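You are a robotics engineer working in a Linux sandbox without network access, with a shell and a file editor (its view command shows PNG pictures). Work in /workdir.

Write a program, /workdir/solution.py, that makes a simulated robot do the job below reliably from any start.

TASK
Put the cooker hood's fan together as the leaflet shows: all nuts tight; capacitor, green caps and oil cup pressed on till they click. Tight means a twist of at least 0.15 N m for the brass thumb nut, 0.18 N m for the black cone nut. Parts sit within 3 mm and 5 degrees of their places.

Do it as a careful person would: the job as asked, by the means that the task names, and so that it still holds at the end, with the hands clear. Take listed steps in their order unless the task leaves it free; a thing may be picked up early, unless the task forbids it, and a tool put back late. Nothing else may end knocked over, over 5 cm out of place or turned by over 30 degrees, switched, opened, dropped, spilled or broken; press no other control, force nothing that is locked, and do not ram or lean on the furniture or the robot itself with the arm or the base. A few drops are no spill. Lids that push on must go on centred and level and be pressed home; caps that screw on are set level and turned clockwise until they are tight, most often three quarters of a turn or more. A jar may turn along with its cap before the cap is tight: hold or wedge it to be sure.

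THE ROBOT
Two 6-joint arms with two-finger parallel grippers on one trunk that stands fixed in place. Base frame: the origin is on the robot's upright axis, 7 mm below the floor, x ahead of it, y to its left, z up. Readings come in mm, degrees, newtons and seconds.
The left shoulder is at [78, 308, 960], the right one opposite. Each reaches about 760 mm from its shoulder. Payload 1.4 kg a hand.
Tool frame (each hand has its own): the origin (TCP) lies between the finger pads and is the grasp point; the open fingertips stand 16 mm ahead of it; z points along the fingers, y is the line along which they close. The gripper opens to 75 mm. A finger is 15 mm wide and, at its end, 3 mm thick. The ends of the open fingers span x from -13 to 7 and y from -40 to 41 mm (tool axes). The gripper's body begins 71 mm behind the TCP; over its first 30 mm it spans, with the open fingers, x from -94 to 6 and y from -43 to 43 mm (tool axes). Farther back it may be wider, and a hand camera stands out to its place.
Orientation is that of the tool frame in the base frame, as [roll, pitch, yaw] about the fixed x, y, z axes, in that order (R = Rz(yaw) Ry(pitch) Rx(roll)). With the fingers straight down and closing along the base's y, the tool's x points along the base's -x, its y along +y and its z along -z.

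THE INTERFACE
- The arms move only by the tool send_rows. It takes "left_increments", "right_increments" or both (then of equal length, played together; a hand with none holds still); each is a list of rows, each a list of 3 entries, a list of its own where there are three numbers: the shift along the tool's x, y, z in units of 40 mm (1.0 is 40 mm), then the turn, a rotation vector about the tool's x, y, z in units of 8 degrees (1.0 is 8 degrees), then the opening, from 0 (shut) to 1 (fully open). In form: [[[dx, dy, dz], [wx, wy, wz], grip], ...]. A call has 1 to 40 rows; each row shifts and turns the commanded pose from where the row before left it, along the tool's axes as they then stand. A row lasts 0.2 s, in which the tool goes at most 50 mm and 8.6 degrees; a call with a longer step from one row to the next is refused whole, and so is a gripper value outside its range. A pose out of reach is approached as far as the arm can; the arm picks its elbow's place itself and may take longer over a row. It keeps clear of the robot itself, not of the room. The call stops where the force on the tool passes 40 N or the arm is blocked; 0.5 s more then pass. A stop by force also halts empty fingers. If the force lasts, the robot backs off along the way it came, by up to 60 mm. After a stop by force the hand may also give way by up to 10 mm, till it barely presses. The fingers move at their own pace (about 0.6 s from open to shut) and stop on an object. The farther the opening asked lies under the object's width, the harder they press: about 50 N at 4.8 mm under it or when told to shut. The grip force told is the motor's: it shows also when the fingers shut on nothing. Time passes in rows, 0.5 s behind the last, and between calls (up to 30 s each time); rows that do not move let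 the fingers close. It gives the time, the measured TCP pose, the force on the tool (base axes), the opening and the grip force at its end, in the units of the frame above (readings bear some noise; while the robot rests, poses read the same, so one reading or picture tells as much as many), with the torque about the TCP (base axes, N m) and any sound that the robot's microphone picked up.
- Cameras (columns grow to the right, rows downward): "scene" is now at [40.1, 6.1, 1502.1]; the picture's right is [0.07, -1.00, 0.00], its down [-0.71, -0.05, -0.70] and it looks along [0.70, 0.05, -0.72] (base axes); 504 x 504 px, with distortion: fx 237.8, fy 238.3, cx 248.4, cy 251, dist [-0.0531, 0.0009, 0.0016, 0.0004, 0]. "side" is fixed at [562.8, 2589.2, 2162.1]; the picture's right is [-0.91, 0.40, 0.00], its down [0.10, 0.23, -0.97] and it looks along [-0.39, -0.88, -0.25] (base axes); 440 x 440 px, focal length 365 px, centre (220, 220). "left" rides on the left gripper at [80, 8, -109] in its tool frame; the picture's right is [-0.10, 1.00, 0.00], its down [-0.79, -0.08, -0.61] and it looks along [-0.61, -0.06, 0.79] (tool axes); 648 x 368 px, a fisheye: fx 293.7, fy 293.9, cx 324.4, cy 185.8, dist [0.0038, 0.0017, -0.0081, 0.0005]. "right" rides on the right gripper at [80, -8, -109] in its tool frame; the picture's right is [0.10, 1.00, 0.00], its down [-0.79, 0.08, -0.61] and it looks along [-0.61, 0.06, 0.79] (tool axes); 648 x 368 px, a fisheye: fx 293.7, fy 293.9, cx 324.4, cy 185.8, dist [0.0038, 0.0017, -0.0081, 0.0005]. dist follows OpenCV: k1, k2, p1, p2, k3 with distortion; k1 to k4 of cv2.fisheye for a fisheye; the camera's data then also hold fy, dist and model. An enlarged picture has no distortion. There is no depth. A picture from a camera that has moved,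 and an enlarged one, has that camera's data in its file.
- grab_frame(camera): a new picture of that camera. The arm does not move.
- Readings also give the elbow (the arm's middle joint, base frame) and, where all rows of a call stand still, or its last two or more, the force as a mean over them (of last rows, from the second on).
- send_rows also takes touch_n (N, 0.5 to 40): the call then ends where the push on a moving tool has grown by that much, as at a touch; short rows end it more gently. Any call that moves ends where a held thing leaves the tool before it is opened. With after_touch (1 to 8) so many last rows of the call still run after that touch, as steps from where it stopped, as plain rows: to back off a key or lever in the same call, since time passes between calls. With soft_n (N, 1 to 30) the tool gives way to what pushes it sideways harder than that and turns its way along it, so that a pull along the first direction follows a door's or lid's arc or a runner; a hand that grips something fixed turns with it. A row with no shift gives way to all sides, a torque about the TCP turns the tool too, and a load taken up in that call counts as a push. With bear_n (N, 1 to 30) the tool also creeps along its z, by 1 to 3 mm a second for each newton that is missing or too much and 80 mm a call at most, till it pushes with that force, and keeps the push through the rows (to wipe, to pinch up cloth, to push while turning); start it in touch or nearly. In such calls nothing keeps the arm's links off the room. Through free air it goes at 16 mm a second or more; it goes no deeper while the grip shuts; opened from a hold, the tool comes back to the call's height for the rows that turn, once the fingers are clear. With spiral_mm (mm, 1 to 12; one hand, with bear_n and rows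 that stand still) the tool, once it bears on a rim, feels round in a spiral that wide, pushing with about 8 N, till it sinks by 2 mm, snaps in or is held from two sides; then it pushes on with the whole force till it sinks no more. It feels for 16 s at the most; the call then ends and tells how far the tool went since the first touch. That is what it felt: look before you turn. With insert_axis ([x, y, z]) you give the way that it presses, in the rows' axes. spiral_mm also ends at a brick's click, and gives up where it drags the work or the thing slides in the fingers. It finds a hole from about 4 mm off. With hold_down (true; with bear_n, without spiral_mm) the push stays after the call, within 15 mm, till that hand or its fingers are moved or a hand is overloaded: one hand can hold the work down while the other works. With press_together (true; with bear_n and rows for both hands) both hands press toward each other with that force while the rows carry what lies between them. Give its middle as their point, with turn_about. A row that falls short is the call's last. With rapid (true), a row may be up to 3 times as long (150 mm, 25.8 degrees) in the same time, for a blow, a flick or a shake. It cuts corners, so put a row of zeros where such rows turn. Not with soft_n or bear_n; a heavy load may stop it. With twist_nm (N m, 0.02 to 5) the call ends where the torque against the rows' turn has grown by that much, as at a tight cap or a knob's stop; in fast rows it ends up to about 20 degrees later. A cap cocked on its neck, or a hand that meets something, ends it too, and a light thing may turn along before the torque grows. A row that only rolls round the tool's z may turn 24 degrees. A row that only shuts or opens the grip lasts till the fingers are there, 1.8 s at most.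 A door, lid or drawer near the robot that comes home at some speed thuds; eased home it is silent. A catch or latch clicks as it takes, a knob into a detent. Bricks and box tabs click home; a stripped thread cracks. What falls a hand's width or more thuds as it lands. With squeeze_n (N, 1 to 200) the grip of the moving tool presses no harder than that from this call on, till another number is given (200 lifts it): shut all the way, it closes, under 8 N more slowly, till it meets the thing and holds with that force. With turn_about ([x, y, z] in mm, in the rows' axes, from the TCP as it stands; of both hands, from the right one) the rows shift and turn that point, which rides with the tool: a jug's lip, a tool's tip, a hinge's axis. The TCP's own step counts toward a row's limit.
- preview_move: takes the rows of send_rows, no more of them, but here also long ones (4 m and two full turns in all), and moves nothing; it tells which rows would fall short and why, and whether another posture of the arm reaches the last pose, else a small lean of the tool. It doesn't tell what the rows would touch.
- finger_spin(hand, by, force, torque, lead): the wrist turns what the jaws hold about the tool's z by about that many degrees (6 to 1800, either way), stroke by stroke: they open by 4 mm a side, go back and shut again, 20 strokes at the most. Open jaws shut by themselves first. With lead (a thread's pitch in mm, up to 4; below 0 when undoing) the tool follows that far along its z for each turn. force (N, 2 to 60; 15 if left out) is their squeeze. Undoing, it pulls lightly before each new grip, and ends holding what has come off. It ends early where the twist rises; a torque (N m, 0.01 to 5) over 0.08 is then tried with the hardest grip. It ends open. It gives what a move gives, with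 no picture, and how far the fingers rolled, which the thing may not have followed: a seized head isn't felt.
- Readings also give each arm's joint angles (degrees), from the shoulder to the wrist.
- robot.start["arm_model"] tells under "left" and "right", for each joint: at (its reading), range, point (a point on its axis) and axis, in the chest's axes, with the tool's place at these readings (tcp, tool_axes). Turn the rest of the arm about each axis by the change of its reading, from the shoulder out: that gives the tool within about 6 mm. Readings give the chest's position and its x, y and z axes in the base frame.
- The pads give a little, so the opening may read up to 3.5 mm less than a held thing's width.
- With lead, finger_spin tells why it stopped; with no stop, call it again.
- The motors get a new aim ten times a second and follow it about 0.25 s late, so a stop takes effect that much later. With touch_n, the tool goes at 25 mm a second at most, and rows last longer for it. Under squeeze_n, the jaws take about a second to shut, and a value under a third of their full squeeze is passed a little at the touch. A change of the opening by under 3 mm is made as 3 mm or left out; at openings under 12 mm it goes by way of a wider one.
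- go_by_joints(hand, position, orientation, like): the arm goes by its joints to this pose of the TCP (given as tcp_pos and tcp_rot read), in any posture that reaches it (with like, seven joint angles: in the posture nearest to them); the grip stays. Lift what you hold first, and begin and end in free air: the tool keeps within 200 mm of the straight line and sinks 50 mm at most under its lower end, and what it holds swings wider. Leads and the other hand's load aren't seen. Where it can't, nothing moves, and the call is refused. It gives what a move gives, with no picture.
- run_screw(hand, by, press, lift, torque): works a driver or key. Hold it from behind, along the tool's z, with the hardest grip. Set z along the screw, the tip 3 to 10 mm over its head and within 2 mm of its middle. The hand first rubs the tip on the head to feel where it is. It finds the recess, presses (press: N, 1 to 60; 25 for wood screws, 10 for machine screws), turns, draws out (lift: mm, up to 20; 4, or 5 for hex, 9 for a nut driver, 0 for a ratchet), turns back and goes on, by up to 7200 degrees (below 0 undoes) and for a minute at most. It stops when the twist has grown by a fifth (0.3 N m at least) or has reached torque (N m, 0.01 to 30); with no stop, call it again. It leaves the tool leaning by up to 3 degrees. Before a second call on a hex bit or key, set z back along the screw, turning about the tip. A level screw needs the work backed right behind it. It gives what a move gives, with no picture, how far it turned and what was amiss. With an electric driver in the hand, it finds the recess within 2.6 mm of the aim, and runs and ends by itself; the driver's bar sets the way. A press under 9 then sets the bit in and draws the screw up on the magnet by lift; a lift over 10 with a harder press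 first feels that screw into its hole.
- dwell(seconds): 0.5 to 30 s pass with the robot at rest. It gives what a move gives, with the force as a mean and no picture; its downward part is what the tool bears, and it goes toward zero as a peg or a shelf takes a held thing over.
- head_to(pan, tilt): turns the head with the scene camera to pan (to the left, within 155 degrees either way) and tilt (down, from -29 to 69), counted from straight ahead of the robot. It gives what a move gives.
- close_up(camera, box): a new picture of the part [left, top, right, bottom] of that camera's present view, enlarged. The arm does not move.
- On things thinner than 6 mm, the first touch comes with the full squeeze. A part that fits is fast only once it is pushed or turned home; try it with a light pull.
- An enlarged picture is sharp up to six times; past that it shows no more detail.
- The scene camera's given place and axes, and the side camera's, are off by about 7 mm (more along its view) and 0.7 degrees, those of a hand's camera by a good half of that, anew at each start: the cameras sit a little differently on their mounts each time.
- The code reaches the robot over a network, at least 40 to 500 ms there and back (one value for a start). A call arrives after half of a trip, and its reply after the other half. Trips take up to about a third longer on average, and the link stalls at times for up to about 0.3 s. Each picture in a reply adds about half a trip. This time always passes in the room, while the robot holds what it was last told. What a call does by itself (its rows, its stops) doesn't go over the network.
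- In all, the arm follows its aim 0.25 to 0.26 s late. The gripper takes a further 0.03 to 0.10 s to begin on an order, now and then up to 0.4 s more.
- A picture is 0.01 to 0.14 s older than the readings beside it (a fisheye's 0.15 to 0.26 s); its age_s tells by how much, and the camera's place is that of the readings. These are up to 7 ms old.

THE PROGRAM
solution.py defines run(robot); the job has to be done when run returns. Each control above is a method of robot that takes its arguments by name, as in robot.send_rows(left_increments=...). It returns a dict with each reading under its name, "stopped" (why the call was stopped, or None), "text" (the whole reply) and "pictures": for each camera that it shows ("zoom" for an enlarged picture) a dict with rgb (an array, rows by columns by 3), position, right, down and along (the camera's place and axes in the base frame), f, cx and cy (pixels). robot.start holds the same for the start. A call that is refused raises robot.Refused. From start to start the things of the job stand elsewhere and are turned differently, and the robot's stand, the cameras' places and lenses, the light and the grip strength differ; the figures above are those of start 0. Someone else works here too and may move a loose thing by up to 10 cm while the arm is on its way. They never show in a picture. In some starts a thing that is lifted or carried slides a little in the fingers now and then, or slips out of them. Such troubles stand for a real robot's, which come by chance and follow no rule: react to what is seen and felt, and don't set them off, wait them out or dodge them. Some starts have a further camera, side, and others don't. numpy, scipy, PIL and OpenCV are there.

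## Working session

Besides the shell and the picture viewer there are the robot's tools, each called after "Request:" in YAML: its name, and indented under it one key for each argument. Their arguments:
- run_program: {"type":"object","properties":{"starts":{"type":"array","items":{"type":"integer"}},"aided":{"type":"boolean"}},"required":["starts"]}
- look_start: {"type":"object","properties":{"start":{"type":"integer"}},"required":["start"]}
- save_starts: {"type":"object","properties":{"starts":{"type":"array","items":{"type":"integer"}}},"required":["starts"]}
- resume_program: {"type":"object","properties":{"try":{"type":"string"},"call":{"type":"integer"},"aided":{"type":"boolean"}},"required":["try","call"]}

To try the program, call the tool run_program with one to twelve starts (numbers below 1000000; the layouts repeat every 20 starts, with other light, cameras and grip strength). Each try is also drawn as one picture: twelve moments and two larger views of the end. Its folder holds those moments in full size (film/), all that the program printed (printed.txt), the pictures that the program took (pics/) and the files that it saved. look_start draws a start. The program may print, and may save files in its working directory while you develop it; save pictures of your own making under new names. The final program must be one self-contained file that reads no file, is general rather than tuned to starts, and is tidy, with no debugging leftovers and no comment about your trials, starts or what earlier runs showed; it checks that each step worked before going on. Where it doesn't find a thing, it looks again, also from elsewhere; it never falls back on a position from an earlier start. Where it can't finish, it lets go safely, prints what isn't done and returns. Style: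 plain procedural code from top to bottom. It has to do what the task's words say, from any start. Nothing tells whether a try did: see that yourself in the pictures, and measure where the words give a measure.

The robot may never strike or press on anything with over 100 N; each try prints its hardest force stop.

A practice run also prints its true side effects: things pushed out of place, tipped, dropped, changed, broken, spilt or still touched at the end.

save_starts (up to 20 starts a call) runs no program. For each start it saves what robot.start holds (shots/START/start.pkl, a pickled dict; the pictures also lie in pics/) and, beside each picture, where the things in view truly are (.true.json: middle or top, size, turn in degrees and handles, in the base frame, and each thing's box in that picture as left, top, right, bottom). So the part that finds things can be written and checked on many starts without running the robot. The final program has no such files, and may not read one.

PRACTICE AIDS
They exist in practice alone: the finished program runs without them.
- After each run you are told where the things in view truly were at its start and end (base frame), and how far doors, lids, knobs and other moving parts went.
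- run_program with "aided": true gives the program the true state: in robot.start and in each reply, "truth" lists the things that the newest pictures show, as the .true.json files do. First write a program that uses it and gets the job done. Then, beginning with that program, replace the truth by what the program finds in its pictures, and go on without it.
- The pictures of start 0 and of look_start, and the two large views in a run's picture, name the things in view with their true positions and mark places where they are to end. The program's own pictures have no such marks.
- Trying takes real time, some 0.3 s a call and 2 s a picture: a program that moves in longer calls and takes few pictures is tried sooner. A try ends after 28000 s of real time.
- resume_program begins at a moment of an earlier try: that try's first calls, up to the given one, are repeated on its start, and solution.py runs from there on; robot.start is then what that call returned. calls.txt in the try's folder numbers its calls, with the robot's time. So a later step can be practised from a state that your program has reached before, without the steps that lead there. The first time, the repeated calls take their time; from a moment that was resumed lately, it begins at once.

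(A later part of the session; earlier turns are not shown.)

Request:
run_program:
  starts: [100,101,102,103,104,105,110,111,113,114,115,119]

```text
start 100: the program ran to its end; ended at 863 s after 628 calls; force stops 0; side effects: hf mount2 is still touched; picture: runs/034_start100/film.png
truly, at the start (base frame, mm): fan back plate middle [544.0, 72.0, 799.0], turned -88.0 degrees; fan motor middle [473.0, -179.0, 781.0], turned -84.0 degrees; rubber mount middle [342.0, 222.0, 740.0], turned -1.0 degrees; rubber mount middle [308.0, 516.0, 740.0], turned 102.0 degrees; rubber mount middle [396.0, 344.0, 750.0], turned 98.0 degrees; white shaft spacer middle [420.0, -320.0, 750.0], turned -28.0 degrees; fan impeller middle [618.0, -148.0, 765.0], turned 107.0 degrees; fan housing middle [526.0, 424.0, 805.0], turned -84.0 degrees; grease guard middle [686.0, -360.0, 765.0], turned -135.0 degrees; brass thumb nut middle [357.0, 481.0, 753.0], turned -172.0 degrees; brass thumb nut middle [444.0, 562.0, 743.0], turned -107.0 degrees; brass thumb nut middle [380.0, 442.0, 753.0], turned 92.0 degrees; black cone nut middle [416.0, -430.0, 753.0], turned -109.0 degrees; green push cap middle [408.0, 195.0, 742.0], turned 5.0 degrees; green push cap middle [638.0, 298.0, 753.0], turned -145.0 degrees; green push cap middle [320.0, 377.0, 743.0], turned 121.0 degrees
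truly, at the end (base frame, mm): fan back plate middle [471.0, 42.0, 799.0], turned -84.0 degrees; fan motor middle [473.0, -179.0, 781.0], turned -84.0 degrees; rubber mount middle [402.0, 105.0, 752.0], turned 140.0 degrees; rubber mount middle [532.0, 48.0, 752.0], turned 80.0 degrees; rubber mount middle [443.0, -13.0, 779.0], turned 82.0 degrees; white shaft spacer middle [420.0, -320.0, 750.0], turned -28.0 degrees; fan impeller middle [618.0, -148.0, 765.0], turned 107.0 degrees; fan housing middle [526.0, 424.0, 805.0], turned -84.0 degrees; grease guard middle [686.0, -360.0, 765.0], turned -135.0 degrees; brass thumb nut middle [357.0, 481.0, 753.0], turned -172.0 degrees; brass thumb nut middle [444.0, 562.0, 743.0], turned -107.0 degrees; brass thumb nut middle [380.0, 442.0, 753.0], turned 92.0 degrees; black cone nut middle [416.0, -430.0, 753.0], turned -109.0 degrees; green push cap middle [408.0, 195.0, 742.0], turned 5.0 degrees; green push cap middle [638.0, 298.0, 753.0], turned -145.0 degrees; green push cap middle [320.0, 377.0, 743.0], turned 121.0 degrees
FAILED ')
                                                                                                 ^^^^^^^^^^^^^^^^^^^^^^^^^^^^
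Exception: dev limit

start 101: the program ran to its end; ended at 2085 s after 1026 calls; force stops 0; side effects: none; picture: runs/034_start101/film.png
truly, at the start (base frame, mm): fan back plate middle [546.0, 50.0, 807.0], turned -85.0 degrees; fan motor middle [381.0, -194.0, 788.0], turned -93.0 degrees; rubber mount middle [612.0, 204.0, 758.0], turned 41.0 degrees; rubber mount middle [432.0, 223.0, 758.0], turned 62.0 degrees; rubber mount middle [379.0, 312.0, 758.0], turned 169.0 degrees; white shaft spacer middle [400.0, -452.0, 748.0], turned -110.0 degrees; fan impeller middle [596.0, -145.0, 773.0], turned 7.0 degrees; fan housing middle [519.0, 390.0, 813.0], turned -87.0 degrees; grease guard middle [700.0, -364.0, 771.0], turned 108.0 degrees; brass thumb nut middle [355.0, 365.0, 761.0], turned -87.0 degrees; brass thumb nut middle [369.0, 481.0, 761.0], turned -84.0 degrees; brass thumb nut middle [413.0, 540.0, 751.0], turned 91.0 degrees; black cone nut middle [398.0, -374.0, 767.0], turned 111.0 degrees; green push cap middle [316.0, 409.0, 751.0], turned 28.0 degrees; green push cap middle [314.0, 340.0, 751.0], turned -44.0 degrees; green push cap middle [622.0, 241.0, 761.0], turned 83.0 degrees
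truly, at the end (base frame, mm): fan back plate middle [452.0, 17.0, 807.0], turned -89.0 degrees; fan motor middle [467.0, 16.0, 802.0], turned -89.0 degrees; rubber mount middle [420.0, 70.0, 760.0], turned 52.0 degrees; rubber mount middle [513.0, 18.0, 760.0], turned -180.0 degrees; white shaft spacer middle [451.0, 16.0, 806.0], turned -1.0 degrees; fan impeller middle [451.0, 16.0, 833.0], turned 26.0 degrees; fan housing middle [451.0, 16.0, 815.0], turned -89.0 degrees; grease guard middle [452.0, 15.0, 889.0], turned 166.0 degrees; brass thumb nut middle [514.0, 18.0, 779.0], turned -42.0 degrees; brass thumb nut middle [420.0, 70.0, 779.0], turned -173.0 degrees; brass thumb nut middle [422.0, -38.0, 779.0], turned -48.0 degrees; black cone nut middle [451.0, 16.0, 845.0], turned 160.0 degrees; green push cap middle [488.0, -77.0, 871.0], turned 12.0 degrees; green push cap middle [484.0, 111.0, 871.0], turned -75.0 degrees; green push cap middle [352.0, 15.0, 871.0], turned 42.0 degrees; brown oil cup middle [452.0, 15.0, 910.0], turned 85.0 degrees
The fan is put together.

start 102: the program ran to its end; ended at 638 s after 411 calls; force stops 0; side effects: hf capacitor is still touched; picture: runs/034_start102/film.png
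truly, at the start (base frame, mm): fan back plate middle [557.0, 152.0, 802.0], turned -89.0 degrees; fan motor middle [390.0, -98.0, 783.0], turned 30.0 degrees; rubber mount middle [433.0, 353.0, 753.0], turned -106.0 degrees; rubber mount middle [378.0, 271.0, 743.0], turned 160.0 degrees; rubber mount middle [536.0, 435.0, 753.0], turned 45.0 degrees; white shaft spacer middle [522.0, -152.0, 753.0], turned 67.0 degrees; fan impeller middle [639.0, -59.0, 768.0], turned -102.0 degrees; fan housing middle [534.0, 592.0, 808.0], turned -177.0 degrees; grease guard middle [709.0, -239.0, 768.0], turned 132.0 degrees; brass thumb nut middle [392.0, 624.0, 746.0], turned -51.0 degrees; brass thumb nut middle [476.0, 436.0, 756.0], turned -39.0 degrees; brass thumb nut middle [584.0, 440.0, 756.0], turned -74.0 degrees; black cone nut middle [522.0, -96.0, 762.0], turned -18.0 degrees; green push cap middle [424.0, 401.0, 756.0], turned 93.0 degrees; green push cap middle [400.0, 319.0, 756.0], turned -104.0 degrees; green push cap middle [650.0, 370.0, 756.0], turned 34.0 degrees
truly, at the end (base frame, mm): fan back plate middle [484.0, 125.0, 802.0], turned -93.0 degrees; fan motor middle [390.0, -98.0, 783.0], turned 30.0 degrees; rubber mount middle [433.0, 353.0, 753.0], turned -106.0 degrees; rubber mount middle [378.0, 271.0, 743.0], turned 160.0 degrees; rubber mount middle [536.0, 435.0, 753.0], turned 45.0 degrees; white shaft spacer middle [522.0, -152.0, 753.0], turned 67.0 degrees; fan impeller middle [639.0, -59.0, 768.0], turned -102.0 degrees; fan housing middle [534.0, 592.0, 808.0], turned -177.0 degrees; grease guard middle [709.0, -239.0, 768.0], turned 132.0 degrees; brass thumb nut middle [392.0, 624.0, 746.0], turned -51.0 degrees; brass thumb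 nut middle [476.0, 436.0, 756.0], turned -39.0 degrees; brass thumb nut middle [584.0, 440.0, 756.0], turned -74.0 degrees; black cone nut middle [522.0, -96.0, 762.0], turned -18.0 degrees; green push cap middle [424.0, 401.0, 756.0], turned 93.0 degrees; green push cap middle [400.0, 319.0, 756.0], turned -104.0 degrees; green push cap middle [650.0, 370.0, 756.0], turned 34.0 degrees
FAILED ')
                                                                                                 ^^^^^^^^^^^^^^^^^^^^^^^^^^^^
Exception: dev limit

start 103: the program ran to its end; ended at 804 s after 532 calls; force stops 3, the hardest at 44 N; side effects: hf mount0 on the floor; picture: runs/034_start103/film.png
truly, at the start (base frame, mm): fan back plate middle [517.0, -14.0, 807.0], turned -86.0 degrees; fan motor middle [366.0, -259.0, 788.0], turned 54.0 degrees; rubber mount middle [314.0, 131.0, 751.0], turned -85.0 degrees; rubber mount middle [494.0, 131.0, 758.0], turned 179.0 degrees; rubber mount middle [433.0, 464.0, 748.0], turned 95.0 degrees; white shaft spacer middle [578.0, -346.0, 758.0], turned 101.0 degrees; fan impeller middle [585.0, -257.0, 773.0], turned -90.0 degrees; fan housing middle [513.0, 323.0, 813.0], turned -88.0 degrees; grease guard middle [682.0, -461.0, 770.0], turned 36.0 degrees; brass thumb nut middle [343.0, 275.0, 761.0], turned -24.0 degrees; brass thumb nut middle [387.0, 481.0, 751.0], turned 109.0 degrees; brass thumb nut middle [324.0, 345.0, 761.0], turned -129.0 degrees; black cone nut middle [411.0, -518.0, 761.0], turned -64.0 degrees; green push cap middle [359.0, 174.0, 761.0], turned 123.0 degrees; green push cap middle [605.0, 174.0, 761.0], turned -16.0 degrees; green push cap middle [340.0, 223.0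, 761.0], turned -105.0 degrees
truly, at the end (base frame, mm): fan back plate middle [425.0, 2.0, 807.0], turned -86.0 degrees; fan motor middle [366.0, -259.0, 788.0], turned 54.0 degrees; rubber mount middle [-595.0, 743.0, 11.0], turned 30.0 degrees; rubber mount middle [487.0, 5.0, 760.0], turned 128.0 degrees; rubber mount middle [433.0, 464.0, 748.0], turned 95.0 degrees; white shaft spacer middle [578.0, -346.0, 758.0], turned 101.0 degrees; fan impeller middle [585.0, -257.0, 773.0], turned -90.0 degrees; fan housing middle [411.0, 331.0, 813.0], turned -122.0 degrees; grease guard middle [682.0, -461.0, 770.0], turned 36.0 degrees; brass thumb nut middle [341.0, 272.0, 761.0], turned -27.0 degrees; brass thumb nut middle [387.0, 481.0, 751.0], turned 109.0 degrees; brass thumb nut middle [321.0, 344.0, 761.0], turned -130.0 degrees; black cone nut middle [411.0, -518.0, 761.0], turned -64.0 degrees; green push cap middle [359.0, 174.0, 761.0], turned 123.0 degrees; green push cap middle [605.0, 174.0, 761.0], turned -16.0 degrees; green push cap middle [341.0, 222.0, 761.0], turned -105.0 degrees
Stopped, as a rubber mount could not be put on. Not done: rubber mount, rubber mount, motor, thumb nut, thumb nut, thumb nut, spacer, impeller, cone nut, housing, green cap, green cap, green cap, grease guard, oil cup.

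start 104: the program ran to its end; ended at 676 s after 438 calls; force stops 0; side effects: hf capacitor is still touched; picture: runs/034_start104/film.png
truly, at the start (base frame, mm): fan back plate middle [502.0, 215.0, 798.0], turned -79.0 degrees; fan motor middle [458.0, -35.0, 779.0], turned -78.0 degrees; rubber mount middle [292.0, 313.0, 739.0], turned -115.0 degrees; rubber mount middle [279.0, 372.0, 739.0], turned 106.0 degrees; rubber mount middle [306.0, 464.0, 749.0], turned -78.0 degrees; white shaft spacer middle [415.0, -289.0, 739.0], turned -166.0 degrees; fan impeller middle [626.0, 11.0, 764.0], turned -78.0 degrees; fan housing middle [454.0, 565.0, 804.0], turned -78.0 degrees; grease guard middle [704.0, -121.0, 764.0], turned 97.0 degrees; brass thumb nut middle [295.0, 517.0, 752.0], turned -78.0 degrees; brass thumb nut middle [284.0, 568.0, 752.0], turned -78.0 degrees; brass thumb nut middle [274.0, 619.0, 752.0], turned -78.0 degrees; black cone nut middle [427.0, -154.0, 758.0], turned 32.0 degrees; green push cap middle [365.0, 369.0, 752.0], turned 93.0 degrees; green push cap middle [479.0, 338.0, 742.0], turned -5.0 degrees; green push cap middle [452.0, 433.0, 752.0], turned 52.0 degrees
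truly, at the end (base frame, mm): fan back plate middle [435.0, 180.0, 798.0], turned -79.0 degrees; fan motor middle [458.0, -35.0, 779.0], turned -78.0 degrees; rubber mount middle [292.0, 313.0, 739.0], turned -115.0 degrees; rubber mount middle [279.0, 372.0, 739.0], turned 106.0 degrees; rubber mount middle [306.0, 464.0, 749.0], turned -78.0 degrees; white shaft spacer middle [415.0, -289.0, 739.0], turned -166.0 degrees; fan impeller middle [626.0, 11.0, 764.0], turned -78.0 degrees; fan housing middle [411.0, 554.0, 804.0], turned -78.0 degrees; grease guard middle [704.0, -121.0, 764.0], turned 97.0 degrees; brass thumb nut middle [295.0, 517.0, 752.0], turned -78.0 degrees; brass thumb nut middle [284.0, 568.0, 752.0], turned -78.0 degrees; brass thumb nut middle [274.0, 619.0, 752.0], turned -78.0 degrees; black cone nut middle [427.0, -154.0, 758.0], turned 32.0 degrees; green push cap middle [365.0, 369.0, 752.0], turned 93.0 degrees; green push cap middle [379.0, 443.0, 751.0], turned -118.0 degrees; green push cap middle [452.0, 433.0, 752.0], turned 50.0 degrees
FAILED ')
                                                                                                 ^^^^^^^^^^^^^^^^^^^^^^^^^^^^
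Exception: dev limit

start 105: the program ran to its end; ended at 3647 s after 1801 calls; force stops 0; side effects: hf cup is still touched; picture: runs/034_start105/film.png
truly, at the start (base frame, mm): fan back plate middle [427.0, 80.0, 808.0], turned 100.0 degrees; fan motor middle [375.0, -165.0, 790.0], turned -81.0 degrees; rubber mount middle [179.0, 528.0, 749.0], turned 58.0 degrees; rubber mount middle [293.0, 225.0, 759.0], turned -69.0 degrees; rubber mount middle [275.0, 390.0, 759.0], turned 38.0 degrees; white shaft spacer middle [399.0, -352.0, 759.0], turned -63.0 degrees; fan impeller middle [547.0, -102.0, 774.0], turned -83.0 degrees; fan housing middle [444.0, 504.0, 814.0], turned 4.0 degrees; grease guard middle [663.0, -328.0, 771.0], turned -171.0 degrees; brass thumb nut middle [259.0, 539.0, 752.0], turned -57.0 degrees; brass thumb nut middle [236.0, 436.0, 762.0], turned -82.0 degrees; brass thumb nut middle [297.0, 469.0, 762.0], turned -120.0 degrees; black cone nut middle [333.0, -290.0, 768.0], turned 166.0 degrees; green push cap middle [581.0, 257.0, 751.0], turned 89.0 degrees; green push cap middle [323.0, 278.0, 762.0], turned 114.0 degrees; green push cap middle [450.0, 292.0, 762.0], turned 19.0 degrees
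truly, at the end (base frame, mm): fan back plate middle [411.0, 71.0, 808.0], turned 100.0 degrees; fan motor middle [420.0, 58.0, 804.0], turned -140.0 degrees; rubber mount middle [350.0, 60.0, 761.0], turned -101.0 degrees; rubber mount middle [432.0, 130.0, 761.0], turned 47.0 degrees; rubber mount middle [450.0, 24.0, 761.0], turned -92.0 degrees; white shaft spacer middle [410.0, 70.0, 807.0], turned -38.0 degrees; fan impeller middle [410.0, 70.0, 834.0], turned -71.0 degrees; fan housing middle [411.0, 71.0, 816.0], turned 100.0 degrees; grease guard middle [409.0, 71.0, 890.0], turned -142.0 degrees; brass thumb nut middle [350.0, 60.0, 780.0], turned 175.0 degrees; brass thumb nut middle [451.0, 24.0, 780.0], turned -114.0 degrees; brass thumb nut middle [432.0, 129.0, 780.0], turned -139.0 degrees; black cone nut middle [410.0, 70.0, 846.0], turned 149.0 degrees; green push cap middle [509.0, 88.0, 872.0], turned -64.0 degrees; green push cap middle [361.0, 157.0, 872.0], turned 141.0 degrees; green push cap middle [394.0, -28.0, 872.0], turned -50.0 degrees
FAILED ')
                                                                                                 ^^^^^^^^^^^^^^^^^^^^^^^^^^^^
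Exception: dev limit

start 110: the program ran to its end; ended at 3011 s after 1303 calls; force stops 0; side effects: none; picture: runs/034_start110/film.png
truly, at the start (base frame, mm): fan back plate middle [537.0, -28.0, 806.0], turned -100.0 degrees; fan motor middle [352.0, -245.0, 788.0], turned 23.0 degrees; rubber mount middle [362.0, 135.0, 747.0], turned -99.0 degrees; rubber mount middle [366.0, 193.0, 752.0], turned 65.0 degrees; rubber mount middle [530.0, 327.0, 757.0], turned -158.0 degrees; white shaft spacer middle [301.0, -373.0, 747.0], turned 27.0 degrees; fan impeller middle [585.0, -270.0, 772.0], turned -171.0 degrees; fan housing middle [689.0, 355.0, 812.0], turned -175.0 degrees; grease guard middle [576.0, -464.0, 772.0], turned -131.0 degrees; brass thumb nut middle [479.0, 266.0, 760.0], turned 158.0 degrees; brass thumb nut middle [430.0, 456.0, 760.0], turned -138.0 degrees; brass thumb nut middle [526.0, 368.0, 760.0], turned 86.0 degrees; black cone nut middle [359.0, -369.0, 766.0], turned -56.0 degrees; green push cap middle [616.0, 182.0, 760.0], turned -125.0 degrees; green push cap middle [447.0, 221.0, 760.0], turned 50.0 degrees; green push cap middle [519.0, 242.0, 760.0], turned -13.0 degrees
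truly, at the end (base frame, mm): fan back plate middle [443.0, -34.0, 806.0], turned -97.0 degrees; fan motor middle [436.0, -19.0, 802.0], turned 22.0 degrees; rubber mount middle [504.0, -42.0, 759.0], turned -123.0 degrees; rubber mount middle [419.0, 23.0, 759.0], turned -16.0 degrees; rubber mount middle [405.0, -82.0, 759.0], turned 32.0 degrees; fan impeller middle [443.0, -34.0, 832.0], turned -131.0 degrees; fan housing middle [441.0, -33.0, 814.0], turned -97.0 degrees; grease guard middle [440.0, -34.0, 888.0], turned -74.0 degrees; brass thumb nut middle [505.0, -41.0, 778.0], turned 151.0 degrees; brass thumb nut middle [405.0, -83.0, 778.0], turned -42.0 degrees; black cone nut middle [442.0, -34.0, 845.0], turned -99.0 degrees; green push cap middle [344.0, -21.0, 871.0], turned -148.0 degrees; green push cap middle [465.0, -131.0, 871.0], turned 19.0 degrees; green push cap middle [489.0, 55.0, 871.0], turned -22.0 degrees; brown oil cup middle [440.0, -34.0, 909.0], turned -79.0 degrees; black capacitor middle [347.0, -112.0, 771.0], turned -98.0 degrees
The fan is put together.

start 111: the program ran to its end; ended at 666 s after 411 calls; force stops 0; side effects: hf capacitor is still touched; picture: runs/034_start111/film.png
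truly, at the start (base frame, mm): fan back plate middle [542.0, -40.0, 811.0], turned -99.0 degrees; fan motor middle [435.0, -270.0, 793.0], turned 13.0 degrees; rubber mount middle [488.0, 137.0, 762.0], turned -62.0 degrees; rubber mount middle [469.0, 191.0, 762.0], turned -40.0 degrees; rubber mount middle [469.0, 246.0, 762.0], turned 125.0 degrees; white shaft spacer middle [445.0, -374.0, 762.0], turned 137.0 degrees; fan impeller middle [616.0, -272.0, 777.0], turned -94.0 degrees; fan housing middle [649.0, 368.0, 817.0], turned -91.0 degrees; grease guard middle [647.0, -471.0, 777.0], turned -7.0 degrees; brass thumb nut middle [467.0, 459.0, 755.0], turned -9.0 degrees; brass thumb nut middle [452.0, 291.0, 765.0], turned -156.0 degrees; brass thumb nut middle [505.0, 381.0, 765.0], turned 171.0 degrees; black cone nut middle [526.0, -392.0, 771.0], turned 108.0 degrees; green push cap middle [623.0, 193.0, 765.0], turned 93.0 degrees; green push cap middle [559.0, 222.0, 765.0], turned 119.0 degrees; green push cap middle [729.0, 198.0, 765.0], turned 121.0 degrees
truly, at the end (base frame, mm): fan back plate middle [499.0, -35.0, 811.0], turned -96.0 degrees; fan motor middle [435.0, -270.0, 793.0], turned 13.0 degrees; rubber mount middle [488.0, 137.0, 762.0], turned -62.0 degrees; rubber mount middle [469.0, 191.0, 762.0], turned -40.0 degrees; rubber mount middle [469.0, 246.0, 762.0], turned 125.0 degrees; white shaft spacer middle [445.0, -374.0, 762.0], turned 137.0 degrees; fan impeller middle [616.0, -272.0, 777.0], turned -94.0 degrees; fan housing middle [649.0, 368.0, 817.0], turned -91.0 degrees; grease guard middle [647.0, -471.0, 777.0], turned -7.0 degrees; brass thumb nut middle [467.0, 459.0, 755.0], turned -9.0 degrees; brass thumb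 nut middle [452.0, 291.0, 765.0], turned -156.0 degrees; brass thumb nut middle [505.0, 381.0, 765.0], turned 171.0 degrees; black cone nut middle [526.0, -392.0, 771.0], turned 108.0 degrees; green push cap middle [623.0, 193.0, 765.0], turned 93.0 degrees; green push cap middle [559.0, 222.0, 765.0], turned 119.0 degrees; green push cap middle [729.0, 198.0, 765.0], turned 121.0 degrees
FAILED ')
                                                                                                 ^^^^^^^^^^^^^^^^^^^^^^^^^^^^
Exception: dev limit

start 113: the program ran to its end; ended at 2743 s after 1405 calls; force stops 1, the hardest at 306 N; side effects: none; picture: runs/034_start113/film.png
truly, at the start (base frame, mm): fan back plate middle [554.0, -70.0, 806.0], turned -97.0 degrees; fan motor middle [347.0, -257.0, 788.0], turned 58.0 degrees; rubber mount middle [361.0, 113.0, 747.0], turned -29.0 degrees; rubber mount middle [501.0, 76.0, 750.0], turned 172.0 degrees; rubber mount middle [420.0, 224.0, 757.0], turned -97.0 degrees; white shaft spacer middle [529.0, -458.0, 757.0], turned 73.0 degrees; fan impeller middle [556.0, -304.0, 772.0], turned 160.0 degrees; fan housing middle [618.0, 368.0, 812.0], turned -44.0 degrees; grease guard middle [621.0, -527.0, 769.0], turned 84.0 degrees; brass thumb nut middle [427.0, 278.0, 760.0], turned -97.0 degrees; brass thumb nut middle [417.0, 346.0, 760.0], turned 83.0 degrees; brass thumb nut middle [428.0, 397.0, 760.0], turned -64.0 degrees; black cone nut middle [526.0, -516.0, 766.0], turned 174.0 degrees; green push cap middle [522.0, 143.0, 760.0], turned -169.0 degrees; green push cap middle [594.0, 152.0, 760.0], turned 127.0 degrees; green push cap middle [569.0, 70.0, 749.0], turned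 170.0 degrees
truly, at the end (base frame, mm): fan back plate middle [447.0, -48.0, 806.0], turned -94.0 degrees; fan motor middle [438.0, -61.0, 802.0], turned 147.0 degrees; rubber mount middle [509.0, -51.0, 759.0], turned -39.0 degrees; rubber mount middle [412.0, -99.0, 759.0], turned -176.0 degrees; white shaft spacer middle [447.0, -47.0, 805.0], turned 122.0 degrees; fan impeller middle [446.0, -47.0, 832.0], turned -177.0 degrees; fan housing middle [445.0, -47.0, 814.0], turned -93.0 degrees; grease guard middle [621.0, -527.0, 769.0], turned 84.0 degrees; brass thumb nut middle [419.0, 8.0, 778.0], turned -147.0 degrees; brass thumb nut middle [508.0, -52.0, 778.0], turned 30.0 degrees; brass thumb nut middle [412.0, -99.0, 778.0], turned -131.0 degrees; black cone nut middle [447.0, -47.0, 844.0], turned -77.0 degrees; green push cap middle [475.0, -144.0, 870.0], turned 159.0 degrees; green push cap middle [486.0, 44.0, 870.0], turned 49.0 degrees; green push cap middle [411.0, 175.0, 759.0], turned -20.0 degrees; brown oil cup middle [353.0, -534.0, 762.0], turned 125.0 degrees
Stopped, as a green cap could not be put on. Not done: green cap, grease guard, oil cup.

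start 114: the program ran to its end; ended at 2609 s after 1460 calls; force stops 0; side effects: none; picture: runs/034_start114/film.png
truly, at the start (base frame, mm): fan back plate middle [447.0, 201.0, 807.0], turned -82.0 degrees; fan motor middle [409.0, -7.0, 788.0], turned -84.0 degrees; rubber mount middle [407.0, 401.0, 758.0], turned 37.0 degrees; rubber mount middle [601.0, 394.0, 758.0], turned -27.0 degrees; rubber mount middle [367.0, 482.0, 758.0], turned -116.0 degrees; white shaft spacer middle [335.0, -115.0, 748.0], turned 165.0 degrees; fan impeller middle [589.0, -17.0, 773.0], turned -85.0 degrees; fan housing middle [590.0, 589.0, 813.0], turned 88.0 degrees; grease guard middle [609.0, -186.0, 773.0], turned -85.0 degrees; brass thumb nut middle [306.0, 557.0, 761.0], turned 61.0 degrees; brass thumb nut middle [295.0, 687.0, 751.0], turned -17.0 degrees; brass thumb nut middle [399.0, 679.0, 751.0], turned 11.0 degrees; black cone nut middle [516.0, -139.0, 767.0], turned -23.0 degrees; green push cap middle [296.0, 357.0, 751.0], turned 1.0 degrees; green push cap middle [490.0, 433.0, 761.0], turned 13.0 degrees; green push cap middle [461.0, 350.0, 761.0], turned -177.0 degrees
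truly, at the end (base frame, mm): fan back plate middle [424.0, 192.0, 807.0], turned -86.0 degrees; fan motor middle [439.0, 194.0, 802.0], turned -85.0 degrees; rubber mount middle [388.0, 243.0, 760.0], turned -8.0 degrees; rubber mount middle [397.0, 137.0, 760.0], turned -36.0 degrees; rubber mount middle [485.0, 196.0, 760.0], turned -156.0 degrees; white shaft spacer middle [424.0, 192.0, 806.0], turned -64.0 degrees; fan impeller middle [424.0, 193.0, 833.0], turned -80.0 degrees; fan housing middle [422.0, 192.0, 815.0], turned -85.0 degrees; grease guard middle [422.0, 192.0, 889.0], turned -16.0 degrees; brass thumb nut middle [486.0, 197.0, 779.0], turned -6.0 degrees; brass thumb nut middle [389.0, 243.0, 779.0], turned -4.0 degrees; brass thumb nut middle [397.0, 136.0, 779.0], turned -70.0 degrees; black cone nut middle [423.0, 192.0, 845.0], turned 6.0 degrees; green push cap middle [466.0, 101.0, 871.0], turned -2.0 degrees; green push cap middle [324.0, 184.0, 871.0], turned -30.0 degrees; green push cap middle [451.0, 288.0, 871.0], turned 142.0 degrees
Stopped, as a oil cup could not be put on. Not done: oil cup.

start 115: the program ran to its end; ended at 602 s after 416 calls; force stops 0; side effects: hf capacitor is still touched; picture: runs/034_start115/film.png
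truly, at the start (base frame, mm): fan back plate middle [542.0, 205.0, 811.0], turned -81.0 degrees; fan motor middle [455.0, -21.0, 792.0], turned 163.0 degrees; rubber mount middle [488.0, 371.0, 762.0], turned 83.0 degrees; rubber mount middle [342.0, 405.0, 762.0], turned -81.0 degrees; rubber mount middle [335.0, 452.0, 762.0], turned -81.0 degrees; white shaft spacer middle [485.0, -141.0, 762.0], turned 131.0 degrees; fan impeller middle [651.0, -73.0, 777.0], turned 109.0 degrees; fan housing middle [483.0, 510.0, 817.0], turned -81.0 degrees; grease guard middle [692.0, -259.0, 775.0], turned -118.0 degrees; brass thumb nut middle [319.0, 501.0, 765.0], turned 165.0 degrees; brass thumb nut middle [389.0, 652.0, 765.0], turned -62.0 degrees; brass thumb nut middle [295.0, 652.0, 756.0], turned 103.0 degrees; black cone nut middle [392.0, -197.0, 761.0], turned -151.0 degrees; green push cap middle [650.0, 402.0, 753.0], turned 82.0 degrees; green push cap middle [294.0, 431.0, 755.0], turned -29.0 degrees; green push cap middle [528.0, 344.0, 754.0], turned -160.0 degrees
truly, at the end (base frame, mm): fan back plate middle [447.0, 166.0, 811.0], turned -86.0 degrees; fan motor middle [455.0, -22.0, 792.0], turned 165.0 degrees; rubber mount middle [488.0, 371.0, 762.0], turned 83.0 degrees; rubber mount middle [342.0, 405.0, 762.0], turned -81.0 degrees; rubber mount middle [335.0, 452.0, 762.0], turned -81.0 degrees; white shaft spacer middle [485.0, -141.0, 762.0], turned 131.0 degrees; fan impeller middle [651.0, -73.0, 777.0], turned 109.0 degrees; fan housing middle [483.0, 510.0, 817.0], turned -81.0 degrees; grease guard middle [692.0, -259.0, 775.0], turned -118.0 degrees; brass thumb nut middle [319.0, 501.0, 765.0], turned 165.0 degrees; brass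 thumb nut middle [389.0, 652.0, 765.0], turned -62.0 degrees; brass thumb nut middle [295.0, 652.0, 756.0], turned 103.0 degrees; black cone nut middle [392.0, -197.0, 761.0], turned -151.0 degrees; green push cap middle [650.0, 402.0, 753.0], turned 82.0 degrees; green push cap middle [294.0, 431.0, 755.0], turned -29.0 degrees; green push cap middle [528.0, 344.0, 754.0], turned -160.0 degrees
FAILED ')
                                                                                                 ^^^^^^^^^^^^^^^^^^^^^^^^^^^^
Exception: dev limit

start 119: the program ran to its end; ended at 657 s after 436 calls; force stops 1, the hardest at 40 N; side effects: hf capacitor is still touched; picture: runs/034_start119/film.png
truly, at the start (base frame, mm): fan back plate middle [535.0, 235.0, 807.0], turned -83.0 degrees; fan motor middle [393.0, -27.0, 788.0], turned 17.0 degrees; rubber mount middle [378.0, 400.0, 758.0], turned -87.0 degrees; rubber mount middle [538.0, 383.0, 758.0], turned -26.0 degrees; rubber mount middle [337.0, 486.0, 758.0], turned 85.0 degrees; white shaft spacer middle [351.0, -198.0, 750.0], turned -86.0 degrees; fan impeller middle [572.0, -3.0, 773.0], turned -117.0 degrees; fan housing middle [495.0, 618.0, 813.0], turned -106.0 degrees; grease guard middle [659.0, -233.0, 771.0], turned 150.0 degrees; brass thumb nut middle [312.0, 537.0, 761.0], turned -84.0 degrees; brass thumb nut middle [306.0, 616.0, 761.0], turned 116.0 degrees; brass thumb nut middle [296.0, 693.0, 751.0], turned -96.0 degrees; black cone nut middle [468.0, -287.0, 755.0], turned -168.0 degrees; green push cap middle [608.0, 435.0, 761.0], turned 167.0 degrees; green push cap middle [283.0, 372.0, 751.0], turned -54.0 degrees; green push cap middle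 [554.0, 441.0, 761.0], turned -61.0 degrees
truly, at the end (base frame, mm): fan back plate middle [413.0, 188.0, 807.0], turned -83.0 degrees; fan motor middle [393.0, -27.0, 788.0], turned 17.0 degrees; rubber mount middle [378.0, 400.0, 758.0], turned -87.0 degrees; rubber mount middle [538.0, 383.0, 758.0], turned -26.0 degrees; rubber mount middle [337.0, 486.0, 758.0], turned 85.0 degrees; white shaft spacer middle [351.0, -198.0, 750.0], turned -86.0 degrees; fan impeller middle [572.0, -3.0, 773.0], turned -117.0 degrees; fan housing middle [495.0, 618.0, 813.0], turned -106.0 degrees; grease guard middle [659.0, -233.0, 771.0], turned 150.0 degrees; brass thumb nut middle [312.0, 537.0, 761.0], turned -84.0 degrees; brass thumb nut middle [306.0, 616.0, 761.0], turned 116.0 degrees; brass thumb nut middle [296.0, 693.0, 751.0], turned -96.0 degrees; black cone nut middle [468.0, -287.0, 755.0], turned -168.0 degrees; green push cap middle [608.0, 435.0, 761.0], turned 167.0 degrees; green push cap middle [283.0, 372.0, 751.0], turned -54.0 degrees; green push cap middle [554.0, 441.0, 761.0], turned -61.0 degrees
FAILED ')
                                                                                                 ^^^^^^^^^^^^^^^^^^^^^^^^^^^^
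Exception: dev limit
```

```bash
cd /workdir && wc -l src/*.py && ls runs | tail -15 && cat tools/lg.sh
```

```text
    82 src/base0.py
    81 src/exp0.py
    28 src/m0_head.py
   192 src/m1_geometry.py
   105 src/m2_shapes.py
   203 src/m3_arm.py
   167 src/m4_paths.py
   283 src/m5_vision.py
   146 src/m6_calibrate.py
   265 src/m7_find.py
   348 src/m8_handle.py
   334 src/m8b_seat.py
    71 src/m8c_screw.py
   129 src/m8d_plate.py
   144 src/m9_run.py
   118 src/vis0.py
  2696 total
031_start0
032_start0
033_start0
034_start100
034_start101
034_start102
034_start103
034_start104
034_start105
034_start110
034_start111
034_start113
034_start114
034_start115
034_start119
# lg.sh RUN [from_call] : condensed log
grep -v -E " (sight (left|right|part)|candidate|assembly|load|misfit|at grasp|spot plate|nudge|calibrated|table) " /workdir/runs/$1/log.txt | awk -v f=${2:-0} -v t=${3:-99999} '($2+0>=f && $2+0<=t) || $1+0==0' | sed -E 's/np\.float64\(([0-9]+)\.[0-9]*\)/\1/g; s/ +/ /g; s/\[ /[/g' | grep -v '^ \[' | cut -c1-170
```

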